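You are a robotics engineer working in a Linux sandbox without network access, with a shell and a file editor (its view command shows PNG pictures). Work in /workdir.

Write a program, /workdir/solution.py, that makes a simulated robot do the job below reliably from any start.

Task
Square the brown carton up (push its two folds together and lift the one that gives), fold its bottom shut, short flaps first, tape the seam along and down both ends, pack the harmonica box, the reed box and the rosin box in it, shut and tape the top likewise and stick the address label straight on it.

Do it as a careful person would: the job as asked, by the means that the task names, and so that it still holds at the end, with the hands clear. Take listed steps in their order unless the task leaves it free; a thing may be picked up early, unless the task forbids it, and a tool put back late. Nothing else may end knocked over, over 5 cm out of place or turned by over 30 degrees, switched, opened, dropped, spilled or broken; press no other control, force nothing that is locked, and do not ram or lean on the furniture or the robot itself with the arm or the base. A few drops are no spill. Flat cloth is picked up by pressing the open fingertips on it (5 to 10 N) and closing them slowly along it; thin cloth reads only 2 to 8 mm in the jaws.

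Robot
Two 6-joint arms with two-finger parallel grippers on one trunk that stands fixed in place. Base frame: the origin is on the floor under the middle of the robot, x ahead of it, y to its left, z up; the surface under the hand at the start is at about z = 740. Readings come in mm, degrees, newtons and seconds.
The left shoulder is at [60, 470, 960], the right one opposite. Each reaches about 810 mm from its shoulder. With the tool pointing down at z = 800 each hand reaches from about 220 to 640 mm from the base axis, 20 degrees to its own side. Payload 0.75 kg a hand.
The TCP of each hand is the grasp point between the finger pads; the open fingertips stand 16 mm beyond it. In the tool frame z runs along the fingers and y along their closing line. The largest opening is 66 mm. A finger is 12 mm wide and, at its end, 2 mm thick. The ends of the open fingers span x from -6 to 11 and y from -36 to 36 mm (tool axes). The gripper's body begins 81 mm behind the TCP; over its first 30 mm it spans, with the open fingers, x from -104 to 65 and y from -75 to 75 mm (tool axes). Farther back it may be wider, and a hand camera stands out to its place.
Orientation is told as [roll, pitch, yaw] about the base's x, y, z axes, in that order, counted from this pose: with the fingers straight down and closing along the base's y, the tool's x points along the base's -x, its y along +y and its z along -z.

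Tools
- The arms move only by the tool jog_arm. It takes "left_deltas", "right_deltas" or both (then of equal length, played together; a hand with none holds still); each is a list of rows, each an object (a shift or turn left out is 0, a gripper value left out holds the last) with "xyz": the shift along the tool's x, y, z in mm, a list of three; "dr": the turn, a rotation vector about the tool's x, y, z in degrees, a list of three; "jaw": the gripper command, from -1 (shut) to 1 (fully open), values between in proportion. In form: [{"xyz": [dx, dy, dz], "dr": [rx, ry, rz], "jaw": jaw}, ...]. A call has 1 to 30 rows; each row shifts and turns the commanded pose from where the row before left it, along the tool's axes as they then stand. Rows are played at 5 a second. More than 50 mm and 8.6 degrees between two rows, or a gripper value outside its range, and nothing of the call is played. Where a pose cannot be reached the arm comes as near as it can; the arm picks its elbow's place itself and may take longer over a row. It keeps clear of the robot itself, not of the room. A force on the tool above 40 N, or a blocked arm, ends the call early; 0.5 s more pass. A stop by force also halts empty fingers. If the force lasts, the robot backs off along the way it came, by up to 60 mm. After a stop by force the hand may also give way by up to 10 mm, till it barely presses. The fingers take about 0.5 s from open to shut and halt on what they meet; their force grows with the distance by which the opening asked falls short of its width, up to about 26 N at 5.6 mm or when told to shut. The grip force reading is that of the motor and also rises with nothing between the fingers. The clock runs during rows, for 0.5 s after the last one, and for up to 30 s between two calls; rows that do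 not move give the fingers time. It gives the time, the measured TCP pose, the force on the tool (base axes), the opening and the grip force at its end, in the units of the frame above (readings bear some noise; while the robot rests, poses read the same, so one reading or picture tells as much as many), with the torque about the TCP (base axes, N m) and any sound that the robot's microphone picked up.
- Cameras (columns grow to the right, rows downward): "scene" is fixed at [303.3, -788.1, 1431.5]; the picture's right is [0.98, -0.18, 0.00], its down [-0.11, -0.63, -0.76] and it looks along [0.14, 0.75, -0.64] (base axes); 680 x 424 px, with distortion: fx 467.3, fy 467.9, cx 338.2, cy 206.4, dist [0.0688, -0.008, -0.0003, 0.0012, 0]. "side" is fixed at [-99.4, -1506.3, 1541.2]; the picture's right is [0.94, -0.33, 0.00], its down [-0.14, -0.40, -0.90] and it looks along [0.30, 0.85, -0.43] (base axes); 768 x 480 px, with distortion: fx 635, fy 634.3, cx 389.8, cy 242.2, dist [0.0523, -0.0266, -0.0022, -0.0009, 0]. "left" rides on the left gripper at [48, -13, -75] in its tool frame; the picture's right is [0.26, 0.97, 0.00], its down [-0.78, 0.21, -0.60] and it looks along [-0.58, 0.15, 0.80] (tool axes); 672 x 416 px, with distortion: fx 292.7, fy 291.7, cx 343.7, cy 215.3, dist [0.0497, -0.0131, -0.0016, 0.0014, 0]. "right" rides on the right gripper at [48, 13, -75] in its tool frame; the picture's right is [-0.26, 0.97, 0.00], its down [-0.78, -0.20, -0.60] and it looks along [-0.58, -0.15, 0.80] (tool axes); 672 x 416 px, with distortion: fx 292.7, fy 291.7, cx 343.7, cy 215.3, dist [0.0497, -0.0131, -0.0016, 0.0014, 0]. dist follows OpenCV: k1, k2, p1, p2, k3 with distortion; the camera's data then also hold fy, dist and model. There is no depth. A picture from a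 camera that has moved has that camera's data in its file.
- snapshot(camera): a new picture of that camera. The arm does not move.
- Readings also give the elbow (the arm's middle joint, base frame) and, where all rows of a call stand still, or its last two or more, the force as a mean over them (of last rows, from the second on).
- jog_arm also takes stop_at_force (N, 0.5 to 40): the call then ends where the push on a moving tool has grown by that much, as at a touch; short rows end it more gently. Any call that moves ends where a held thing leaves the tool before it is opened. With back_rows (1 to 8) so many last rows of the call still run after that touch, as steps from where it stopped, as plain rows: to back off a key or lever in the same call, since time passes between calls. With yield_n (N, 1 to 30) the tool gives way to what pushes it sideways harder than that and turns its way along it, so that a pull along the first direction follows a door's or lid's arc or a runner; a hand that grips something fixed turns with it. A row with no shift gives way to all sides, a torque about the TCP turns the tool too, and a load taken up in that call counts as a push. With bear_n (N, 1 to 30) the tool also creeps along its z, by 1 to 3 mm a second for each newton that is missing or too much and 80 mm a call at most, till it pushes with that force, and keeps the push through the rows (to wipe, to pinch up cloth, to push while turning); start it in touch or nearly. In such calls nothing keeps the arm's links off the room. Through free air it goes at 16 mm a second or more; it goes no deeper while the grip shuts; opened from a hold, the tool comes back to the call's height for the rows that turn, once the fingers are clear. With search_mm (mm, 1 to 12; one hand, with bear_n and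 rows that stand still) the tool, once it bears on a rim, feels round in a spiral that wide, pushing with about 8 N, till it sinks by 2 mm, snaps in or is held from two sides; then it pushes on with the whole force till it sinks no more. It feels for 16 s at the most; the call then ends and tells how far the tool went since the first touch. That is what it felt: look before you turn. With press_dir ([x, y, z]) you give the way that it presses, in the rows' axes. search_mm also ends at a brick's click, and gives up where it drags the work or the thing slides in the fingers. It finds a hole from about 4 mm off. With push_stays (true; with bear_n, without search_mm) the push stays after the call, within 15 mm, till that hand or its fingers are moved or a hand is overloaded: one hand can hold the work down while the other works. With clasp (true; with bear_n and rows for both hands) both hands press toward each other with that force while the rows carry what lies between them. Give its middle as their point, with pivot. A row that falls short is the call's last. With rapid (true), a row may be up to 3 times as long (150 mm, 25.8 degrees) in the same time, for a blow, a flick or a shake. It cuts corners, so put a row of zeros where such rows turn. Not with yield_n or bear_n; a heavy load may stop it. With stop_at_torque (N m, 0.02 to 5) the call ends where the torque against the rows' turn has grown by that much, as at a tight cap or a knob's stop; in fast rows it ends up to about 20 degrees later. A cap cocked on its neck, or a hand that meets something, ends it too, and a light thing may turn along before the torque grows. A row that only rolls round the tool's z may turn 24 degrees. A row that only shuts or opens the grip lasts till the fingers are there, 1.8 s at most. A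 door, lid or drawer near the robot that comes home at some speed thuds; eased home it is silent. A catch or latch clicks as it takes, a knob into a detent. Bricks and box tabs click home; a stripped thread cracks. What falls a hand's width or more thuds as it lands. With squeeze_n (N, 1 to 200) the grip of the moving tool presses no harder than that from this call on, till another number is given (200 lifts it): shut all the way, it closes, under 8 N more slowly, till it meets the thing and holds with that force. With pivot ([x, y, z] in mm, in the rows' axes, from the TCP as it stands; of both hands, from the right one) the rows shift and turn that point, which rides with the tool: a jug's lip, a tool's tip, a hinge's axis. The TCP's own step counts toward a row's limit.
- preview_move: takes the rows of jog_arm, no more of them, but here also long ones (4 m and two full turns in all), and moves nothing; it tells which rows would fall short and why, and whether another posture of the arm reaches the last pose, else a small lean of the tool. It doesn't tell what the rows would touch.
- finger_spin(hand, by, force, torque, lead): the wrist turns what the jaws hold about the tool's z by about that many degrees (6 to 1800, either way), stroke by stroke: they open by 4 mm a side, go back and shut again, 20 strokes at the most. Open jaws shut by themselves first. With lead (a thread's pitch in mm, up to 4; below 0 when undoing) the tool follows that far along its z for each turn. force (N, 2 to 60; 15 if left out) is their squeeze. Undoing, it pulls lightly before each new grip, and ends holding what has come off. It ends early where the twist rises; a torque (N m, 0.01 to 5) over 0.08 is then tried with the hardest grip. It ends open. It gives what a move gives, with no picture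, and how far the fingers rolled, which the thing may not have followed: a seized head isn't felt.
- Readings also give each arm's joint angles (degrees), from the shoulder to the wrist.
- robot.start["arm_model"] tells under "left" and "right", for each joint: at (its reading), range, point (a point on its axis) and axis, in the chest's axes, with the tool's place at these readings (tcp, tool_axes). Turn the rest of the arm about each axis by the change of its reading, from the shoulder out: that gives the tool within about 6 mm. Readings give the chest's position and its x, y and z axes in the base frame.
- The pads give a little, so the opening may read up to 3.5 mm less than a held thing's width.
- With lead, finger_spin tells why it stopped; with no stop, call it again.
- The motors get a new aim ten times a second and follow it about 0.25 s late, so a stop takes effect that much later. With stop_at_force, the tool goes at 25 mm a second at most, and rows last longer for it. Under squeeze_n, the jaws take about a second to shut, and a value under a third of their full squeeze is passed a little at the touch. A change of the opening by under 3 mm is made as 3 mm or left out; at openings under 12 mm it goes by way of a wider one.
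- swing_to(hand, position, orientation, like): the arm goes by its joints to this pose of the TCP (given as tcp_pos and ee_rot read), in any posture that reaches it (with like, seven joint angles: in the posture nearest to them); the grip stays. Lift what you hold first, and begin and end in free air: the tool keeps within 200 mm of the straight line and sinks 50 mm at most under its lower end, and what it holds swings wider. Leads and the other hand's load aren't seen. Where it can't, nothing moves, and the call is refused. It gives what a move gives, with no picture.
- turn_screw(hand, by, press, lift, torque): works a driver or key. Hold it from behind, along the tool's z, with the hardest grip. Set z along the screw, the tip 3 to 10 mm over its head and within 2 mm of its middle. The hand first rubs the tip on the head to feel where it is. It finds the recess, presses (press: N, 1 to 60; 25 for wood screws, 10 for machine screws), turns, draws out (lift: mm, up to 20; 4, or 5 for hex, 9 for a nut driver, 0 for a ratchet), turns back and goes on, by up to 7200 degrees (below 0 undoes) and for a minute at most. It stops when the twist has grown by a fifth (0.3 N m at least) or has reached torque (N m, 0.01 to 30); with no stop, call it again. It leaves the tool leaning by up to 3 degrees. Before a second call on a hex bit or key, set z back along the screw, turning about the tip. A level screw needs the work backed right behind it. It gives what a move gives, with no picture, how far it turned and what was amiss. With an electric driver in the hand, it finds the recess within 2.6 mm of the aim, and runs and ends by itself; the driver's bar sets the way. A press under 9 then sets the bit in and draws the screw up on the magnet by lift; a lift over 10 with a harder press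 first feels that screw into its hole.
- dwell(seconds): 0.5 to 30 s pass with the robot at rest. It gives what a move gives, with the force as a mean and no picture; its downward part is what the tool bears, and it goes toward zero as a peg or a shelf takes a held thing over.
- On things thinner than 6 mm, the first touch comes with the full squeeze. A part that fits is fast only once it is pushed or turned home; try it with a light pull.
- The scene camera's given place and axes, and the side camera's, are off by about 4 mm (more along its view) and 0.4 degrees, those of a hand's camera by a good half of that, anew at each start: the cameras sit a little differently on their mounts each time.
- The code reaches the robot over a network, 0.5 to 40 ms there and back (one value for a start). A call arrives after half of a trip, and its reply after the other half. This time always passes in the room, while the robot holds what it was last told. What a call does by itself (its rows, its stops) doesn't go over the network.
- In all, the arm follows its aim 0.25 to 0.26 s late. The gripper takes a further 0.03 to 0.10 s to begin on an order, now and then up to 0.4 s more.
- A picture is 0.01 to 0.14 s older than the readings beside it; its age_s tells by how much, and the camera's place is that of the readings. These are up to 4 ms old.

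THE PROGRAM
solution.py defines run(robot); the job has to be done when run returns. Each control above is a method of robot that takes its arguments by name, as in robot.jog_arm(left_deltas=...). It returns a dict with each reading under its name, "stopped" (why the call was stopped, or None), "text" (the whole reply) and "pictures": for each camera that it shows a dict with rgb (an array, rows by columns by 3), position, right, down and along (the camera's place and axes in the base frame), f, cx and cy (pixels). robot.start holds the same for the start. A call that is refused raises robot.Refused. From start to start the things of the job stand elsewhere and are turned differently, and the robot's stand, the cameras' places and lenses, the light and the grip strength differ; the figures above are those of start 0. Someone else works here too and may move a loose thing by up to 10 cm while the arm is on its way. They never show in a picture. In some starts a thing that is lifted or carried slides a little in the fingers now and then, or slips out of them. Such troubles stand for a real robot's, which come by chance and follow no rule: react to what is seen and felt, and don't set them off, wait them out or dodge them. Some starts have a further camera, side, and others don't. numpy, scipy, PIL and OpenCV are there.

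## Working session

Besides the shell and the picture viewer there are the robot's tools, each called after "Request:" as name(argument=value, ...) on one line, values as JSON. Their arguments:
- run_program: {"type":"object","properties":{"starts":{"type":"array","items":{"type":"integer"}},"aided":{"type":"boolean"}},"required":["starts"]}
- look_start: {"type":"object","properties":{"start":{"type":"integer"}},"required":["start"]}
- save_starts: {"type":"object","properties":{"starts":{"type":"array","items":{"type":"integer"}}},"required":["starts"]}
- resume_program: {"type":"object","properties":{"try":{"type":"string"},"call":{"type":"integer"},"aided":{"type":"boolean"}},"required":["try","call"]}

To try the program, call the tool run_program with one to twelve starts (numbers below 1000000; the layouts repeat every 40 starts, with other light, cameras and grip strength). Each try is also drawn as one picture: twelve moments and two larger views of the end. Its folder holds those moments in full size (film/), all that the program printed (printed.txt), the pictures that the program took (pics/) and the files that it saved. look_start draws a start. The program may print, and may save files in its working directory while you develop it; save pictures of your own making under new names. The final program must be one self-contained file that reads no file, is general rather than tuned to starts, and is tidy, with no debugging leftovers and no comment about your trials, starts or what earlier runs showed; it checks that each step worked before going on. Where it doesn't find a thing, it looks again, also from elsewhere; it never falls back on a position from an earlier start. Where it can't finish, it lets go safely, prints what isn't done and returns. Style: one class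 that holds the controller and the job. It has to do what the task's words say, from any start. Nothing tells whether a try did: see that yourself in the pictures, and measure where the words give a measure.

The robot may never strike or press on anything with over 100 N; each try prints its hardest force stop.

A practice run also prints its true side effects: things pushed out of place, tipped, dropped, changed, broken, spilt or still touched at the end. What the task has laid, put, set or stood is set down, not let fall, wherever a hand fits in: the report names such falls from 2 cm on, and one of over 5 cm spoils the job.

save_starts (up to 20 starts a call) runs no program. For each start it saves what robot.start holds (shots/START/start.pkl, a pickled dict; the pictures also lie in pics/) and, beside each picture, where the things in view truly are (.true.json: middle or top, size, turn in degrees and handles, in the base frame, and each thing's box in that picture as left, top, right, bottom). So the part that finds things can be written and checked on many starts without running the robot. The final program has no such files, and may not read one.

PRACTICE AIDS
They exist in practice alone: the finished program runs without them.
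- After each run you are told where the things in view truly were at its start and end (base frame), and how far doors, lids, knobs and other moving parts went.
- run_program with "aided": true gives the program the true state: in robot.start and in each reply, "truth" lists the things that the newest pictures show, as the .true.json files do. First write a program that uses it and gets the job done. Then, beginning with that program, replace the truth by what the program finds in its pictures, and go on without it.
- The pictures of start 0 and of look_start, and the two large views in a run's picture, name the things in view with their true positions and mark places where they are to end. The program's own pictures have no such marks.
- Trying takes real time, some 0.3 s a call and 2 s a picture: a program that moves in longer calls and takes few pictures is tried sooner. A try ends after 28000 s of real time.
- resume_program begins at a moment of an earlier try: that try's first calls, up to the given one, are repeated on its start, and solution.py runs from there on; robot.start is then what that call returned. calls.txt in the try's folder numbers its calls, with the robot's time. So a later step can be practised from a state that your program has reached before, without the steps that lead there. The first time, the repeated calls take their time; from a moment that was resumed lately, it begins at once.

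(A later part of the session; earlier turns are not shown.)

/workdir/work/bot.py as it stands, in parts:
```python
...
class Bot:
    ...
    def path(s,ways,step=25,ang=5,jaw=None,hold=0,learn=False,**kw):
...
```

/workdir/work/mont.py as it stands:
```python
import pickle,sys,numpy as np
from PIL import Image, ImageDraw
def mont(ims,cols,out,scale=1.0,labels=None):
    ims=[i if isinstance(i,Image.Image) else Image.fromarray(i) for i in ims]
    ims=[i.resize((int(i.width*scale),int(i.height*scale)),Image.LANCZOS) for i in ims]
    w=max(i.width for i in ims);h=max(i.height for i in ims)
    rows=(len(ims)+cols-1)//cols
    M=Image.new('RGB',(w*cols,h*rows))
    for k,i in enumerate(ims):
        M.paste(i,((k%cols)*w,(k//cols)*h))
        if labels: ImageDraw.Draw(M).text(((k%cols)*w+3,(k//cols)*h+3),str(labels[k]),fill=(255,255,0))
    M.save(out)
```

View /workdir/work/c1.png

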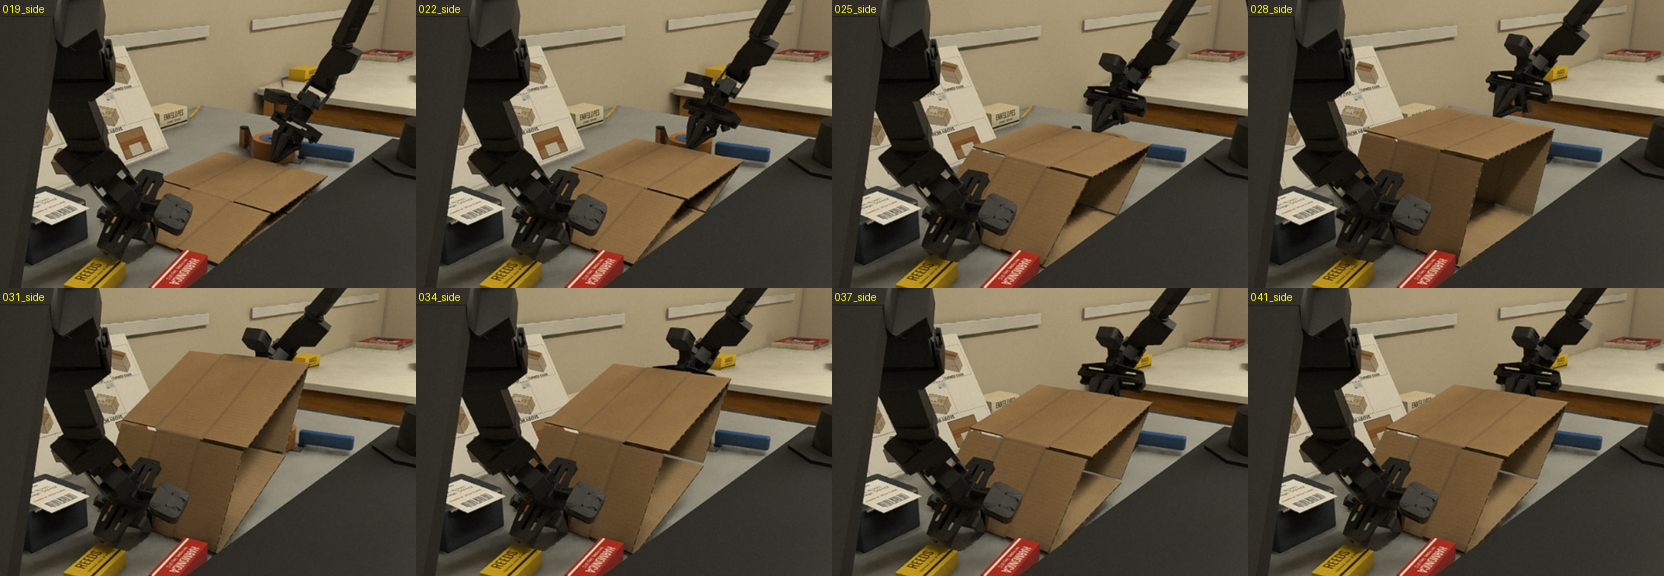

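```bash
cd /workdir; ls; ls work runs; cat solution.py
```

```text
pics
runs
shots
solution.py
start0
work
runs:
003_start1
004_start1
005_start1
006_start1
007_start1
008_start1
009_start1
010_start1
011_start1
012_start1

work:
__pycache__
base.py
bot.py
c1.png
cal1.py
cal2.py
cal3.py
edge.py
film.py
geo.pkl
lg
m1.png
m2.png
mont.py
rect.py
tr.py
trk.py
import sys; sys.path.insert(0,'/workdir/work')
from bot import *
def run(robot):
    b=Bot(robot,CAL[1],'/workdir/runs/011_start1/s1.pkl'); C=('scene','side')
    pl,RL=b.goal['left']; pr,RR=b.goal['right']
    b.path({'left':[(pl+A(-14,-10,0),RL)],'right':[(pr+A(-6,26,3),RR)]},step=5); b.look('push',C)
    def W(a):
        f=np.interp(a,[0,8,25,130],[1,1,.15,.15]); r=np.interp(a,[0,20,45,130],[171,171,140,140])-26*f; t=math.radians(a); R=tool(np.interp(a,[10,45],[65,90]),np.interp(a,[10,50],[35,60]))
        return (pl+A(-14,-10,0)*f,RL),(tip((390-6*f,-285-r*math.cos(t),739.5+(r+26*f)*math.sin(t)),R),R)
    for a0,a1 in [(1,8),(8,20),(20,45),(45,70),(70,90)]:
        w=[W(a) for a in np.linspace(a0,a1,6)[1:]]
        b.path({'left':[x[0] for x in w],'right':[x[1] for x in w]},step=8); b.look('a%d'%a1,C)
    b.save('s2')
    b.by('right',(0,-30,0),step=5); b.look('back30',C)
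    b.by('right',(0,-60,0),step=5); b.look('back90',C)
    b.call('dwell',seconds=5); b.look('dwell',C)
```

```bash
cd /workdir/work; cat base.py bot.py film.py lg
```

```text
import math, time, pickle
import numpy as np, cv2
from scipy.spatial.transform import Rotation as Rot
from scipy.optimize import least_squares
TABLE=740.0
A=lambda *v: np.array(v,float)
def unit(v): v=np.asarray(v,float); return v/np.linalg.norm(v)
def rx(a):
    c,s=math.cos(math.radians(a)),math.sin(math.radians(a)); return np.array([[1,0,0],[0,c,-s],[0,s,c]])
def ry(a):
    c,s=math.cos(math.radians(a)),math.sin(math.radians(a)); return np.array([[c,0,s],[0,1,0],[-s,0,c]])
def rz(a):
    c,s=math.cos(math.radians(a)),math.sin(math.radians(a)); return np.array([[c,-s,0],[s,c,0],[0,0,1]])
def rv(v): return cv2.Rodrigues(np.radians(np.asarray(v,float)))[0]
def vr(R): return np.degrees(Rot.from_matrix(R).as_rotvec())
DOWN=np.diag([-1.,1,-1])
def rpy2R(r): return rz(r[2])@ry(r[1])@rx(r[0])@DOWN
def R2rpy(R): return Rot.from_matrix(R@DOWN.T).as_euler('xyz',degrees=True)
def frame(z,y=None,x=None):
    z=unit(z)
    if y is not None:
        y=unit(np.asarray(y,float)-z*(z@y)); return np.column_stack([np.cross(y,z),y,z])
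    x=unit(np.asarray(x,float)-z*(z@x)); return np.column_stack([x,np.cross(z,x),z])
SG={'left':-1,'right':1}
SH={'left':A(60,470,960),'right':A(60,-470,960)}
L1,L2,L3,OFF=305.9,300.,199.8,11.31
F2T=np.array([[0,0,1.],[0,1,0],[-1,0,0]])
LIM=np.array([[-175,175],[-104,70],[2,178],[-175,175],[-105,126],[-175,175.]])
def q6(q): return np.array([q[0],q[1],q[3],q[4],q[5],q[6]],float)
def fk(h,q,full=False):
    s=SG[h]; R0=rz(s*q[0]); e=SH[h]+R0@ry(q[1]+OFF)@A(0,0,L1)
    R1=R0@ry(q[1]+q[2]-90); w=e+R1[:,0]*L2
    R2=R1@rx(s*q[3])@ry(q[4]); R3=R2@rx(s*q[5]); p=w+R3[:,0]*L3
    if full: return p,R3@F2T,e,w,[A(0,0,s),R0[:,1],R0[:,1],s*R1[:,0],R2[:,1],s*R2[:,0]],[SH[h],SH[h],e,w,w,w]
    return p,R3@F2T
def ik(h,p,R,near=None):
    s=SG[h]; w=p-R[:,2]*L3-SH[h]; d=np.linalg.norm(w)
    if d>L1+L2-1 or d<120: return []
    az=math.degrees(math.atan2(w[1],w[0])); r=math.hypot(w[0],w[1])
    a=math.degrees(math.atan2(r,w[2]))-math.degrees(math.acos((L1*L1+d*d-L2*L2)/(2*L1*d)))
    er,ez=L1*math.sin(math.radians(a)),L1*math.cos(math.radians(a))
    f=math.degrees(math.atan2(ez-w[2],r-er)); q2=a-OFF; q3=f+90-q2
    M=(rz(az)@ry(f)).T@R@F2T.T
    b=math.degrees(math.acos(np.clip(M[0,0],-1,1)))
    r1=math.degrees(math.atan2(M[1,0],-M[2,0])); r2=math.degrees(math.atan2(M[0,1],M[0,2]))
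    wrap=lambda x:(x+180)%360-180
    out=[A(s*az,q2,q3,s*r1,b,s*r2),A(s*az,q2,q3,s*wrap(r1+180),-b,s*wrap(r2+180))]
    out=[q for q in out if np.all(q>=LIM[:,0]) and np.all(q<=LIM[:,1])]
    if near is not None: out.sort(key=lambda q:np.abs(q-near).max())
    return out
class Cam:
    def __init__(s,d):
        s.rgb=d.get('rgb'); s.p=A(*d['position']); R=np.column_stack([d['right'],d['down'],d['along']]); u,_,v=np.linalg.svd(R); s.R=u@v
        s.K=np.array([[d['f'],0,d['cx']],[0,d.get('fy',d['f']),d['cy']],[0,0,1.]]); s.D=np.array(d.get('dist',[0]*5),float)
    def proj(s,P,p=None,R=None):
        c=(np.atleast_2d(P)-(s.p if p is None else p))@(s.R if R is None else R); z=np.maximum(c[:,2],1e-3); x,y=c[:,0]/z,c[:,1]/z
        r2=np.minimum(x*x+y*y,3.0); k1,k2,p1,p2,k3=s.D; g=1+k1*r2+k2*r2*r2
        return np.column_stack([s.K[0,0]*(x*g+2*p1*x*y+p2*(r2+2*x*x))+s.K[0,2],s.K[1,1]*(y*g+p1*(r2+2*y*y)+2*p2*x*y)+s.K[1,2]])
    def rays(s,uv):
        n=cv2.undistortPointsIter(np.asarray(uv,float).reshape(-1,1,2),s.K,s.D,None,None,(3,20,1e-6)).reshape(-1,2)
        return np.column_stack([n,np.ones(len(n))])@s.R.T
    def plane(s,uv,z):
        d=s.rays(uv); return s.p+d*((z-s.p[2])/d[:,2])[:,None]
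class Bot:
    def __init__(s,robot):
        s.r=robot; s.last=dict(robot.start); s.cmd={}; s.log=[]
        for h in SG: s.cmd[h]=s.read(h)
    def read(s,h): return A(*s.last[h+'_tcp_pos']),rpy2R(s.last[h+'_ee_rot'])
    def q(s,h): return q6(s.last[h+'_joint angles'])
    def take(s,r):
        s.last.update({k:v for k,v in r.items() if k!='pictures'}); return r
    def swing(s,h,p,R,like=None):
        k={} if like is None else {'like':[float(v) for v in np.insert(like,2,0)]}
        r=s.take(s.r.swing_to(hand=h,position=[float(v) for v in p],orientation=[float(v) for v in R2rpy(R)],**k)); s.cmd[h]=(A(*p),R); return r
    def path(s,ways,step=25,ang=6,jaw=None,hold=0,**kw):
        """ways: hand -> list of (p,R), equal lengths"""
        rows={h:[] for h in ways}; poses={h:[] for h in ways}; cur={h:s.cmd[h] for h in ways}
        for k in range(len(next(iter(ways.values())))):
            n=1
            for h in ways:
                p,R=ways[h][k]; n=max(n,math.ceil(np.linalg.norm(p-cur[h][0])/step-1e-6),math.ceil(np.linalg.norm(vr(cur[h][1].T@R))/ang-1e-6))
            for h in ways:
                p,R=ways[h][k]; p0,R0=cur[h]; w=vr(R0.T@R); a,Ra=p0,R0
                for i in range(1,n+1):
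                    b=p0+(p-p0)*i/n; Rb=R0@rv(w*i/n)
                    row={'xyz':[float(v) for v in Ra.T@(b-a)],'dr':[float(v) for v in w/n]}
                    if jaw and h in jaw: row['jaw']=jaw[h]
                    rows[h].append(row); poses[h].append((b,Rb)); a,Ra=b,Rb
                cur[h]=(A(*p),R)
        for h in ways:
            rows[h]+=[{'xyz':[0,0,0]}]*hold; poses[h]+=[poses[h][-1]]*hold
        N=len(rows[h])
        for i in range(0,N,30):
            r=s.take(s.r.jog_arm(**{h+'_deltas':rows[h][i:i+30] for h in ways},**kw))
            if r['stopped']:
                import re
                m=re.search(r'row (\d+)',r['stopped']); k=i+int(m.group(1))-1 if m else i
                for h in ways:
                    P=[s.cmd[h]]+poses[h][i:k+1]; x=s.read(h)[0]; best=None
                    for (a,Ra),(b,Rb) in zip(P,P[1:]):
                        t=np.clip((x-a)@(b-a)/max((b-a)@(b-a),1e-9),0,1); c=a+t*(b-a); d=np.linalg.norm(c-x)
                        if best is None or d<best[0]: best=(d,c,Ra@rv(t*vr(Ra.T@Rb)))
                    s.cmd[h]=best[1:]
                print('   STOP',r['stopped'][:150]); return r
            for h in ways: s.cmd[h]=poses[h][min(i+30,N)-1]
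        return r
    def go(s,h,p,R=None,**kw): return s.path({h:[(A(*p),s.cmd[h][1] if R is None else R)]},**kw)
    def jaw(s,h,v,n=3,**kw): return s.take(s.r.jog_arm(**{h+'_deltas':[{'jaw':v}]*n},**kw))
    def snap(s,c):
        r=s.r.snapshot(camera=c); s.truth={t['name']:t for t in r.get('truth',[])}; return r['pictures'][c]
    def say(s,tag=''):
        print(tag,'t=%.0f'%s.last['clock'],*['%s p%s r%s F%s g%.1f'%(h[0],s.last[h+'_tcp_pos'],s.last[h+'_ee_rot'],s.last[h+'_force'],s.last[h+'_finger_gap']) for h in SG])
from base import *
import re,sys
np.set_printoptions(suppress=True,linewidth=200,precision=1)
FRIC=A(.22,.52,.42,.13,.13,.33)
CAL={1:{'right':A(-.3,0,.2,.86,-.69,-2.65),'left':A(.53,.28,-.65,-.79,.15,.86)}}
LOG=None
def log(*a):
    global LOG
    if LOG is None: LOG=open('log.txt','w')
    print(*a,file=LOG,flush=True)
class Unreach(Exception): pass
def wsag(h,q):
    p,R,e,w,ax,pt=fk(h,q,True); m=np.cross(R[:,2]*.42-R[:,0]*.12,[0,0,-1])
    return A(0,0,0,ax[3]@m,ax[4]@m,ax[5]@m)
class Bot:
    def __init__(s,robot,off,state=None):
        s.r=robot; s.last={k:v for k,v in robot.start.items() if k!='pictures'}; s.off=off; s.n=0; s.truth={}; s.film=[]
        s.cmd={h:s.read(h) for h in SG}; s.bias={h:A(0,.9,.5,0,0,0) for h in SG}; s.play={h:np.zeros(6) for h in SG}
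        s.goal={h:s.pose(h) for h in SG}; s.qg={h:s.q(h)+off[h] for h in SG}; s.mem={}
        if state:
            st=pickle.load(open(state,'rb')); s.__dict__.update(st)
    def save(s,name):
        pickle.dump({k:getattr(s,k) for k in ('cmd','bias','play','goal','qg','n','last','mem')},open(f'{name}.pkl','wb')); log('SAVED',name,'call',s.n)
    def read(s,h): return A(*s.last[h+'_tcp_pos']),rpy2R(s.last[h+'_ee_rot'])
    def q(s,h): return q6(s.last[h+'_joint angles'])
    def pose(s,h):
        q=s.q(h); p0,R0=fk(h,q); p1,R1=fk(h,q+s.off[h]); p,R=s.read(h); return p+p1-p0,R1@R0.T@R
    def call(s,name,**k):
        s.n+=1; r=getattr(s.r,name)(**k); s.last.update({k:v for k,v in r.items() if k not in('pictures','truth')}); return r
    def aim(s,h,q,play): return q-s.off[h]-s.bias[h]-wsag(h,q)+FRIC*play
    def learn(s,h,a=.6):
        e=s.q(h)+s.off[h]-s.qg[h]; s.bias[h]=s.bias[h]+a*e
    def solve(s,h,p,R,near):
        qs=ik(h,p,R,near)
        if not qs: raise Unreach(f'{h} {p} {R[:,2]}')
        return qs[0]
    def swing(s,h,p,R,near=None,learn=True):
        p=A(*p); q=s.solve(h,p,R,s.qg[h] if near is None else near); play=np.clip((q-s.qg[h])/1.,-1,1); qc=s.aim(h,q,play); pc,Rc=fk(h,qc)
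        r=s.call('swing_to',hand=h,position=[float(v) for v in pc],orientation=[float(v) for v in R2rpy(Rc)],like=[float(v) for v in np.insert(qc,2,0)])
        s.cmd[h]=(pc,Rc); s.goal[h]=(p,R); s.qg[h]=q; s.play[h]=play
        if r['stopped']: log('  SWING STOP',r['stopped'])
        elif learn: s.learn(h)
        return r
    def path(s,ways,step=25,ang=5,jaw=None,hold=0,learn=False,**kw):
        plan={h:[] for h in ways}; cur={h:s.goal[h] for h in ways}
        for k in range(len(next(iter(ways.values())))):
            n=1
            for h in ways:
                p,R=ways[h][k]; n=max(n,math.ceil(np.linalg.norm(p-cur[h][0])/step-1e-6),math.ceil(np.linalg.norm(vr(cur[h][1].T@R))/ang-1e-6))
            for h in ways:
                p,R=ways[h][k]; p0,R0=cur[h]; w=vr(R0.T@R)
                plan[h]+=[(p0+(p-p0)*i/n,R0@rv(w*i/n)) for i in range(1,n+1)]; cur[h]=(A(*p),R)
        st={h:[] for h in ways}
        for h in ways:
            q,play=s.qg[h],s.play[h]
            for p,R in plan[h]+[plan[h][-1]]*hold:
                q1=s.solve(h,p,R,q)
                if np.abs(q1-q).max()>60: raise Unreach(f'jump {h} {q} {q1}')
                play=np.clip(play+(q1-q)/.25,-1,1); q=q1; st[h].append(((p,R),q,play,fk(h,s.aim(h,q,play))))
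        N=len(st[h])
        for i in range(0,N,30):
            rows={}
            for h in ways:
                a,Ra=s.cmd[h]; rows[h+'_deltas']=[]
                for _,_,_,(b,Rb) in st[h][i:i+30]:
                    row={'xyz':[round(float(v),3) for v in Ra.T@(b-a)],'dr':[round(float(v),4) for v in vr(Ra.T@Rb)]}
                    if jaw and h in jaw: row['jaw']=jaw[h]
                    rows[h+'_deltas'].append(row); a,Ra=b,Rb
            lag={h:s.cmd[h][0]-s.read(h)[0] for h in ways}
            r=s.call('jog_arm',**rows,**kw)
            if r['stopped']:
                m=re.search(r'row (\d+)',r['stopped']); k=i+int(m.group(1))-1 if m else min(i+30,N)-1
                for h in ways:
                    P=[s.cmd[h]]+[x[3] for x in st[h][i:k+1]]; x=s.read(h)[0]+lag[h]; best=None
                    for (a,Ra),(b,Rb) in zip(P,P[1:]):
                        t=np.clip((x-a)@(b-a)/max((b-a)@(b-a),1e-9),0,1); c=a+t*(b-a); d=np.linalg.norm(c-x)
                        if best is None or d<best[0]: best=(d,c,Ra@rv(t*vr(Ra.T@Rb)))
                    s.cmd[h]=s.read(h) if 'now the measured' in r['stopped'] else best[1:]; s.goal[h]=s.pose(h); s.qg[h]=s.q(h)+s.off[h]; s.play[h]=st[h][k][2]
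                log('   STOP',r['stopped'][:200]); return r
            for h in ways: s.goal[h],s.qg[h],s.play[h],s.cmd[h]=st[h][min(i+30,N)-1]
        if learn:
            for h in ways: s.learn(h)
        return r
    def go(s,h,p,R=None,**kw): return s.path({h:[(A(*p),s.goal[h][1] if R is None else R)]},**kw)
    def by(s,h,d,**kw): return s.go(h,s.goal[h][0]+A(*d),**kw)
    def jaw(s,h,v,n=3,**kw): return s.call('jog_arm',**{h+'_deltas':[{'jaw':v}]*n},**kw)
    def snap(s,c):
        r=s.call('snapshot',camera=c); s.truth.update({t['name'].replace('brown carton ',''):t for t in r.get('truth',[])}); s.film.append(r['pictures'][c]['rgb']); return r['pictures'][c]
    def say(s,tag='',hs=SG):
        with open('trk.pkl','ab') as f: pickle.dump({h:(s.q(h),s.cmd[h],s.last[h+'_force'],s.last[h+'_moment']) for h in SG},f)
        log(tag,'#%d t=%.0f'%(s.n,s.last['clock']),*['%s p%s e%s F%s g%.1f'%(h[0].upper(),s.pose(h)[0],s.pose(h)[0]-s.goal[h][0],s.last[h+'_force'],s.last[h+'_finger_gap']) for h in hs])
    def look(s,tag='',cams=('scene',),hs=SG):
        s.truth={}
        for c in cams: s.snap(c)
        s.say(tag,hs); T=s.truth; c=T.get('brown carton',{})
        log('     carton',c.get('centre'),c.get('yaw'),c.get('tilt'),' '.join('%s=%d'%(''.join(w[0] for w in k.split()),t['now']) for k,t in sorted(T.items()) if 'now' in t))
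def tool(az,tilt,roll=0):
    """points down, leaned by tilt toward azimuth az; roll 0: camera side trailing (under / toward the shoulder)"""
    return rz(az)@ry(-tilt)@DOWN@rz(roll)

CAMP={'left':A(47.5,-12.5,-74.8),'right':A(47.5,12.5,-74.8)}
CAMR={'left':np.array([[0.2554,-0.7761,-0.5766],[0.9668,0.205,0.1523],[0,-0.5963,0.8027]]),'right':np.array([[-0.2558,-0.7758,-0.5768],[0.9667,-0.2053,-0.1525],[0,-0.5966,0.8025]])}
MOUNT={1:{'left':(A(-1.2,1.9,-.4),A(0,-.38,0)),'right':(A(3.8,1.8,-3.6),A(0,.35,0))}}
def truecam(b,h,st=1):
    c=Cam(b.snap(h)); p,R=b.pose(h); dp,dr=MOUNT[st][h]; c.p=p+R@(CAMP[h]+dp); c.R=R@rv(dr)@CAMR[h]; return c
def view(b,h,eye,tgt,up=15,rolls=range(0,360,15),pref=None):
    C=[]
    for r in rolls:
        Rc=frame(A(*tgt)-A(*eye),x=A(1,.01,.02))@rz(r)@rx(-up); R=Rc@CAMR[h].T; u,_,v=np.linalg.svd(R); R=u@v; p=A(*eye)-R@CAMP[h]
        for q in ik(h,p,R):
            m=min((q-LIM[:,0]).min(),(LIM[:,1]-q).min()); c=abs(q[3])*.5+abs(q[5])*.2+(0 if pref is None else -200*Rc[:,1]@A(*pref))
            if m>8 and p[2]>790: C.append((c,p,R,q))
    for c,p,R,q in sorted(C,key=lambda c:c[0])[:8]:
        try: b.swing(h,p,R,q); return truecam(b,h)
        except b.r.Refused as e: log('refused',q)
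    raise Unreach(f'view {eye}')

def tip(p,R,half=2):
    low=min((R@A(x,y,16))[2] for x in (-5,9) for y in (-half,half)); c=R@A(2,0,16); return A(*p)-A(c[0],c[1],low)
import sys,glob,os;sys.path.insert(0,'/workdir/work')
from mont import *
# film.py cam cols scale [crop x0,y0,x1,y1|-] [first:last:step] [run]
run=sys.argv[6] if len(sys.argv)>6 else sorted(glob.glob('/workdir/runs/*'))[-1]
cams=sys.argv[1].split(',')
F=[f for f in sorted(glob.glob(run+'/pics/*.png'),key=lambda f:int(os.path.basename(f).split('_')[0])) if os.path.basename(f)[:-4].split('_')[1] in cams and not os.path.basename(f).startswith('000')]
if len(sys.argv)>5 and sys.argv[5]!='-': F=F[slice(*[int(v) if v else None for v in sys.argv[5].split(':')])]
I=[Image.open(f).convert('RGB') for f in F]
if len(sys.argv)>4 and sys.argv[4]!='-': I=[i.crop([int(v) for v in sys.argv[4].split(',')]) for i in I]
mont(I,int(sys.argv[2]),'/workdir/work/c1.png',float(sys.argv[3]),[os.path.basename(f)[:-4] for f in F])
#!/bin/bash
cat $(ls -d /workdir/runs/* | tail -1)/log.txt
```

View /workdir/start0/pics/000_scene.png

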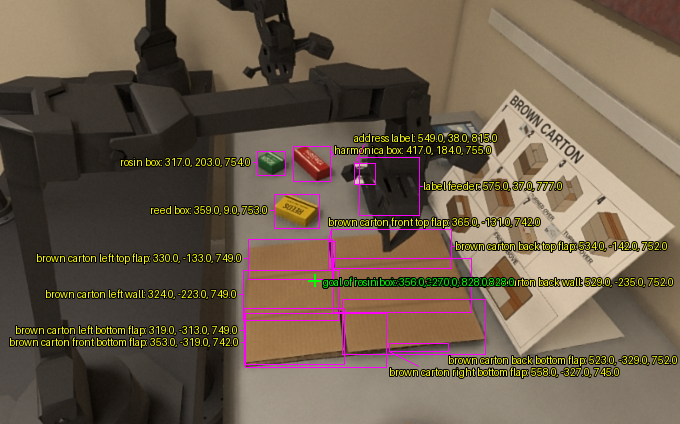

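```bash
cd /workdir; cat runs/011_start1/log.txt; cat runs/012_start1/log.txt; ls runs/012_start1 runs/012_start1/film; cat work/mont.py work/tr.py; python3 -c "
import sys; sys.path.insert(0,'work')
import json,glob
f=glob.glob('shots/1/*.true.json')+glob.glob('shots/1/pics/*.true.json'); print(f)
d=json.load(open(f[0])); 
for t in (d if isinstance(d,list) else d['things']): print(t)
"
```

```text
 #7 t=13 L p[388.3 -24.3 754.1] e[ 1.1 -1.3  1.8] F[-4.8, 4.8, 3.8] g0.0 R p[ 388.9 -479.6  758. ] e[ 2.  -0.8  0.7] F[-3.1, -0.7, 7.2] g0.0
in #10 t=14 L p[387.6 -34.1 752.9] e[ 0.4 -0.1  0.7] F[-4.7, 7.2, 2.8] g0.0 R p[ 388.3 -465.2  757.9] e[ 1.5 -0.4  0.1] F[3.4, -3.4, -3.8] g0.0
     carton [390.0, -165.0, 742.0] -90.0 0 bbf=0 btf=0 bw=178 fbf=0 ftf=0 lbf=0 ltf=0 lw=2
SAVED s1 call 10
p0 #13 t=16 L p[387.7 -34.6 752.8] e[2.5 1.9 0.6] F[-5.7, 7.8, 4.2] g0.0 R p[ 388.8 -464.4  760.4] e[ 2.  -4.6  1.1] F[1.9, -4.1, -4.6] g0.0
     carton [390.0, -165.0, 742.0] -90.0 0 bbf=0 btf=0 bw=178 fbf=0 ftf=0 lbf=0 ltf=0 lw=2
p1 #16 t=16 L p[388.2 -34.6 752.8] e[5.1 4.  0.6] F[-6.5, 11.7, 5.2] g0.0 R p[ 388.9 -463.9  760.6] e[ 2.4 -9.1 -0.2] F[2.9, -7.5, -4.3] g0.0
     carton [390.0, -165.0, 742.0] -90.0 0 bbf=0 btf=0 bw=178 fbf=0 ftf=0 lbf=0 ltf=0 lw=2
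p2 #19 t=18 L p[388.7 -35.  752.8] e[8.1 5.8 0.6] F[-6.1, 12.4, 5.3] g0.0 R p[ 389.3 -464.2  762. ] e[  3.3 -14.4  -0.2] F[4.1, -10.2, -5.9] g0.0
     carton [391.0, -165.0, 742.0] -90.0 0 bbf=0 btf=0 bw=178 fbf=0 ftf=0 lbf=0 ltf=0 lw=2
p3 #22 t=19 L p[388.8 -35.  752.7] e[11.1  7.6  0.5] F[-4.3, 12.0, 7.2] g0.0 R p[ 390.7 -463.7  764.7] e[  5.4 -18.9   0.9] F[4.5, -13.3, -5.2] g0.0
     carton [391.0, -165.0, 742.0] -90.0 0 bbf=0 btf=0 bw=176 fbf=0 ftf=0 lbf=0 ltf=0 lw=3 rbf=0
p4 #25 t=20 L p[389.2 -35.  752.6] e[14.4  9.4  0.4] F[2.3, 7.3, 8.1] g0.0 R p[ 389.9 -463.6  765.7] e[  6.5 -23.8   0.4] F[4.8, -15.1, -4.1] g0.0
     carton [391.0, -165.0, 742.0] -90.0 0 bbf=0 btf=0 bw=176 fbf=0 ftf=0 lbf=0 ltf=0 lw=3 rbf=0
p5 #28 t=21 L p[389.1 -34.9 752.6] e[17.6 11.4  0.3] F[3.1, 7.9, 7.8] g0.0 R p[ 389.9 -463.3  767.5] e[  7.8 -28.4   0.7] F[3.7, -17.6, -3.1] g0.0
     carton [392.0, -165.0, 742.0] -90.0 0 bbf=0 btf=0 bw=175 fbf=0 ftf=0 lbf=0 ltf=0 lw=4 rbf=0
p6 #31 t=22 L p[389.1 -34.8 752.6] e[20.8 13.3  0.3] F[3.9, 6.5, 6.0] g0.0 R p[ 390.7 -462.9  770.3] e[  9.9 -33.    2.1] F[2.9, -19.8, -3.3] g0.0
     carton [392.0, -165.0, 742.0] -90.0 0 bbf=0 btf=0 bw=174 fbf=0 ftf=0 lbf=0 ltf=0 lw=5 rbf=0
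p7 #34 t=23 L p[389.3 -34.1 752.8] e[24.2 16.   0.5] F[2.9, 9.1, 7.3] g0.0 R p[ 390.5 -461.3  772.4] e[ 11.6 -36.4   2.6] F[3.2, -22.4, -3.2] g0.0
     carton [392.0, -164.0, 742.0] -90.0 0 bbf=0 btf=0 bw=174 fbf=0 ftf=0 lbf=0 ltf=0 lw=5 rbf=0
p8 #37 t=24 L p[389.7 -33.4 752.6] e[28.  19.2  0.4] F[3.6, 10.5, 7.5] g0.0 R p[ 390.  -460.7  774. ] e[ 12.9 -40.9   2.7] F[3.0, -24.5, -2.6] g0.0
     carton [392.0, -163.0, 742.0] -90.0 0 bbf=0 btf=0 bw=173 fbf=0 ftf=0 lbf=0 ltf=0 lw=6 rbf=0
p9 #40 t=25 L p[389.7 -33.2 752.5] e[31.7 22.5  0.3] F[0.7, 16.4, 9.8] g0.0 R p[ 390.4 -459.9  775.7] e[ 14.7 -45.1   3. ] F[3.6, -27.8, -1.7] g0.0
     carton [392.0, -163.0, 742.0] -90.0 0 bbf=0 btf=0 bw=172 fbf=0 ftf=0 lbf=0 ltf=0 lw=7 rbf=0
p10 #43 t=26 L p[389.8 -33.3 752.5] e[35.4 25.6  0.3] F[-4.0, 23.1, 13.2] g0.0 R p[ 390.2 -459.5  777.9] e[ 16.1 -49.7   3.7] F[3.3, -30.4, 0.0] g0.0
     carton [392.0, -163.0, 742.0] -90.0 0 bbf=0 btf=0 bw=172 fbf=0 ftf=0 lbf=0 ltf=0 lw=7 rbf=0
   STOP stopped in row 2 (right hand): the arm was blocked; the commanded pose is now the measured one
p11 #46 t=27 L p[390.3 -33.6 753. ] e[0. 0. 0.] F[1.5, -1.9, 0.0] g0.0 R p[ 390.2 -460.1  778.4] e[0. 0. 0.] F[-1.4, 0.8, 2.8] g0.0
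     carton [393.0, -163.0, 744.0] -90.0 1 bbf=0 btf=0 bw=175 fbf=0 ftf=0 lbf=0 ltf=0 lw=5 rbf=0
push #13 t=16 L p[389.2 -34.8 752.7] e[16.   9.3  0.4] F[2.5, 5.3, 6.7] g0.0 R p[ 387.2 -463.8  761.3] e[  6.3 -24.9   0.5] F[3.7, -15.1, -3.6] g0.0
     carton [391.0, -165.0, 742.0] -90.0 0 bbf=0 btf=0 bw=177 fbf=0 ftf=0 lbf=0 ltf=0 lw=2
a8 #16 t=18 L p[389.4 -34.7 752.7] e[16.2  9.3  0.4] F[3.1, 7.5, 6.7] g0.0 R p[ 388.6 -461.3  782.6] e[  7.8 -25.8   1. ] F[3.0, -14.1, -3.6] g0.0
     carton [392.0, -164.0, 742.0] -90.0 0 bbf=0 btf=0 bw=170 fbf=0 ftf=0 lbf=0 ltf=0 lw=9 rbf=0
a20 #19 t=20 L p[390.5 -33.4 752.8] e[8.9 4.7 0.6] F[-1.6, 5.5, 4.6] g0.0 R p[ 388.6 -454.2  817. ] e[ 3.7 -9.7  1.1] F[-0.1, -3.6, -1.9] g0.0
     carton [392.0, -163.0, 745.0] -90.0 1 bbf=0 btf=0 bw=161 fbf=0 ftf=0 lbf=0 ltf=0 lw=18 rbf=0 rw=18
a45 #22 t=22 L p[398.  -27.5 752.5] e[12.9  8.1  0.3] F[-5.0, 12.0, 10.0] g0.0 R p[ 401.1 -421.7  859.5] e[ 12.  -28.2   4.7] F[-4.2, -17.1, 11.8] g0.0
     carton [398.0, -157.0, 742.0] -91.0 0 bbf=0 btf=0 bw=139 fbf=0 ftf=0 lbf=0 ltf=0 lw=40 rbf=0 rw=40
a70 #25 t=25 L p[400.1 -25.7 752.5] e[15.   9.9  0.3] F[-3.4, 10.3, 8.1] g0.0 R p[ 403.  -360.1  906.3] e[ 13.9 -15.7  19.5] F[1.9, -12.7, 19.3] g0.0
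     carton [400.0, -157.0, 742.0] -91.0 0 bbf=0 btf=0 bw=112 fbf=0 ftf=0 lbf=0 ltf=0 lw=67 rbf=0 rtf=0 rw=67
a90 #28 t=28 L p[393.  -31.6 752.9] e[7.9 4.  0.7] F[-2.6, 4.8, 3.1] g0.0 R p[ 389.9 -299.5  899.3] e[ 0.8 -1.6  4. ] F[1.5, -1.2, 1.0] g0.0
     carton [395.0, -151.0, 795.0] -90.0 26 bbf=0 btf=0 bw=142 fbf=0 lbf=0 ltf=0 lw=37 rbf=0 rtf=0 rw=37
SAVED s2 call 28
back30 #31 t=29 L p[392.7 -32.  752.9] e[7.6 3.6 0.7] F[-2.5, 4.6, 3.8] g0.0 R p[ 387.9 -328.6  897.7] e[-1.2 -0.8  2.4] F[-2.7, 0.7, 0.5] g0.0
     carton [395.0, -156.0, 784.0] -90.0 20 bbf=0 btf=0 bw=142 fbf=0 lbf=0 ltf=0 lw=37 rbf=0 rtf=0 rw=37
back90 #34 t=32 L p[391.1 -33.4 752.9] e[6.  2.2 0.7] F[-2.1, 3.6, 2.9] g0.0 R p[ 389.2 -386.7  895. ] e[ 0.1  1.1 -0.3] F[-4.0, 1.3, 1.3] g0.0
     carton [394.0, -162.0, 765.0] -90.0 11 bbf=0 btf=0 bw=142 fbf=0 lbf=0 ltf=0 lw=37 rbf=0 rtf=0 rw=37
dwell #37 t=38 L p[391.  -33.8 752.8] e[5.9 1.8 0.6] F[-1.0, 2.9, 2.6] g0.0 R p[ 389.8 -387.2  894.9] e[ 0.7  0.6 -0.4] F[-3.8, 0.5, 0.9] g0.0
     carton [394.0, -162.0, 765.0] -90.0 11 bbf=0 btf=0 bw=142 fbf=0 lbf=0 ltf=0 lw=37 rbf=0 rtf=0 rw=37
runs/012_start1:
calls.txt
film
film.png
log.txt
pics
printed.txt
s2.pkl
solution.py
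trk.pkl

runs/012_start1/film:
00_0s.png
01_6s.png
02_12s.png
03_18s.png
04_20s.png
05_22s.png
06_25s.png
07_28s.png
08_29s.png
09_38s.png
10_38s.png
11_38s.png
import pickle,sys,numpy as np
from PIL import Image, ImageDraw
def mont(ims,cols,out,scale=1.0,labels=None):
    ims=[i if isinstance(i,Image.Image) else Image.fromarray(i) for i in ims]
    ims=[i.resize((int(i.width*scale),int(i.height*scale)),Image.LANCZOS) for i in ims]
    w=max(i.width for i in ims);h=max(i.height for i in ims)
    rows=(len(ims)+cols-1)//cols
    M=Image.new('RGB',(w*cols,h*rows))
    for k,i in enumerate(ims):
        M.paste(i,((k%cols)*w,(k//cols)*h))
        if labels: ImageDraw.Draw(M).text(((k%cols)*w+3,(k//cols)*h+3),str(labels[k]),fill=(255,255,0))
    M.save(out)
import json,glob
def truth(i):
    T={}
    for c in ['scene','side','left','right']:
        try: d=json.load(open(f'/workdir/shots/{i}/pics/000_{c}.true.json'))
        except: continue
        for t in d['things']: T.setdefault(t['name'],t)
    return T
['shots/1/pics/000_side.true.json', 'shots/1/pics/000_scene.true.json', 'shots/1/pics/000_right.true.json', 'shots/1/pics/000_left.true.json']
{'name': 'brown carton', 'centre': [390.0, -165.0, 742.0], 'size': [240.0, 101.0, 4.0], 'yaw': -90.0, 'tilt': 0, 'foot_top_z': [740.0, 743.0], 'box': [326, 305, 457, 356]}
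{'name': 'harmonica box', 'centre': [274.0, 33.0, 755.0], 'size': [115.0, 40.0, 30.0], 'yaw': 102.0, 'tilt': 0, 'foot_top_z': [740.0, 770.0], 'box': [346, 352, 419, 424]}
{'name': 'brown carton inside', 'top': [345.0, -165.0, 828.0], 'size': [228.0, 158.0], 'yaw': -90.0}
{'name': 'reed box', 'centre': [369.0, 109.0, 753.0], 'size': [85.0, 52.0, 26.0], 'yaw': -75.0, 'tilt': 0, 'foot_top_z': [740.0, 766.0], 'box': [239, 360, 318, 426]}
{'name': 'rosin box', 'centre': [513.0, 178.0, 754.0], 'size': [55.0, 45.0, 28.0], 'yaw': 156.0, 'tilt': 0, 'foot_top_z': [740.0, 768.0], 'box': [146, 352, 180, 399]}
{'name': 'address label', 'centre': [520.0, 70.0, 815.0], 'size': [76.0, 114.0, 0.0], 'yaw': -90.0, 'tilt': 0, 'foot_top_z': [814.0, 816.0], 'box': [170, 279, 272, 321]}
{'name': 'brown carton back wall', 'centre': [390.0, -335.0, 752.0], 'moves': 'turns', 'axis': [-1.0, 0.0, 0.0], 'pivot': [390.0, -455.0, 750.0], 'now': 178.0, 'shut_open': [90.0, 0.0], 'box': [399, 248, 525, 305]}
{'name': 'brown carton back top flap', 'centre': [484.0, -335.0, 752.0], 'handles': [[519.0, -335.0, 752.0]], 'moves': 'turns', 'axis': [0.0, 1.0, 0.0], 'pivot': [441.0, -335.0, 752.0], 'now': 0.0, 'shut_open': [90.0, 0.0], 'box': [360, 240, 474, 289]}
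{'name': 'brown carton front top flap', 'centre': [484.0, -165.0, 742.0], 'handles': [[519.0, -165.0, 742.0]], 'moves': 'turns', 'axis': [0.0, -1.0, 0.0], 'pivot': [441.0, -165.0, 742.0], 'now': 0.0, 'shut_open': [90.0, 0.0], 'box': [286, 285, 397, 333]}
{'name': 'brown carton left wall', 'centre': [390.0, -130.0, 749.0], 'moves': 'turns', 'axis': [-1.0, 0.0, 0.0], 'pivot': [390.0, -215.0, 750.0], 'now': 2.0, 'shut_open': [90.0, 0.0], 'box': [328, 289, 450, 353]}
{'name': 'brown carton left top flap', 'centre': [480.0, -130.0, 749.0], 'handles': [[515.0, -130.0, 749.0]], 'moves': 'turns', 'axis': [0.0, 1.0, -0.03], 'pivot': [437.0, -130.0, 749.0], 'now': 0.0, 'shut_open': [90.0, 0.0], 'box': [288, 277, 399, 331]}
{'name': 'brown carton back bottom flap', 'centre': [296.0, -335.0, 752.0], 'handles': [[261.0, -374.0, 752.0]], 'moves': 'turns', 'axis': [0.0, -1.0, 0.0], 'pivot': [339.0, -335.0, 752.0], 'now': 0.0, 'shut_open': [90.0, 0.0], 'box': [454, 261, 569, 320]}
{'name': 'brown carton front bottom flap', 'centre': [296.0, -165.0, 742.0], 'handles': [[261.0, -126.0, 742.0]], 'moves': 'turns', 'axis': [0.0, 1.0, 0.0], 'pivot': [339.0, -165.0, 742.0], 'now': 0.0, 'shut_open': [90.0, 0.0], 'box': [384, 307, 501, 373]}
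{'name': 'brown carton left bottom flap', 'centre': [300.0, -130.0, 749.0], 'handles': [[265.0, -157.0, 750.0]], 'moves': 'turns', 'axis': [0.0, -1.0, 0.03], 'pivot': [343.0, -130.0, 749.0], 'now': 0.0, 'shut_open': [90.0, 0.0], 'box': [382, 305, 499, 371]}
{'name': 'label feeder', 'centre': [546.0, 70.0, 777.0], 'size': [120.0, 118.0, 75.0], 'yaw': -90.0, 'tilt': 0, 'foot_top_z': [740.0, 815.0], 'box': [146, 272, 270, 372]}
{'name': 'blue tape gun', 'centre': [414.0, -586.0, 769.0], 'size': [307.0, 125.0, 58.0], 'yaw': 10.0, 'tilt': 0, 'foot_top_z': [740.0, 798.0], 'handles': [[325.0, -619.0, 769.0]], 'box': [459, 197, 603, 245]}
```

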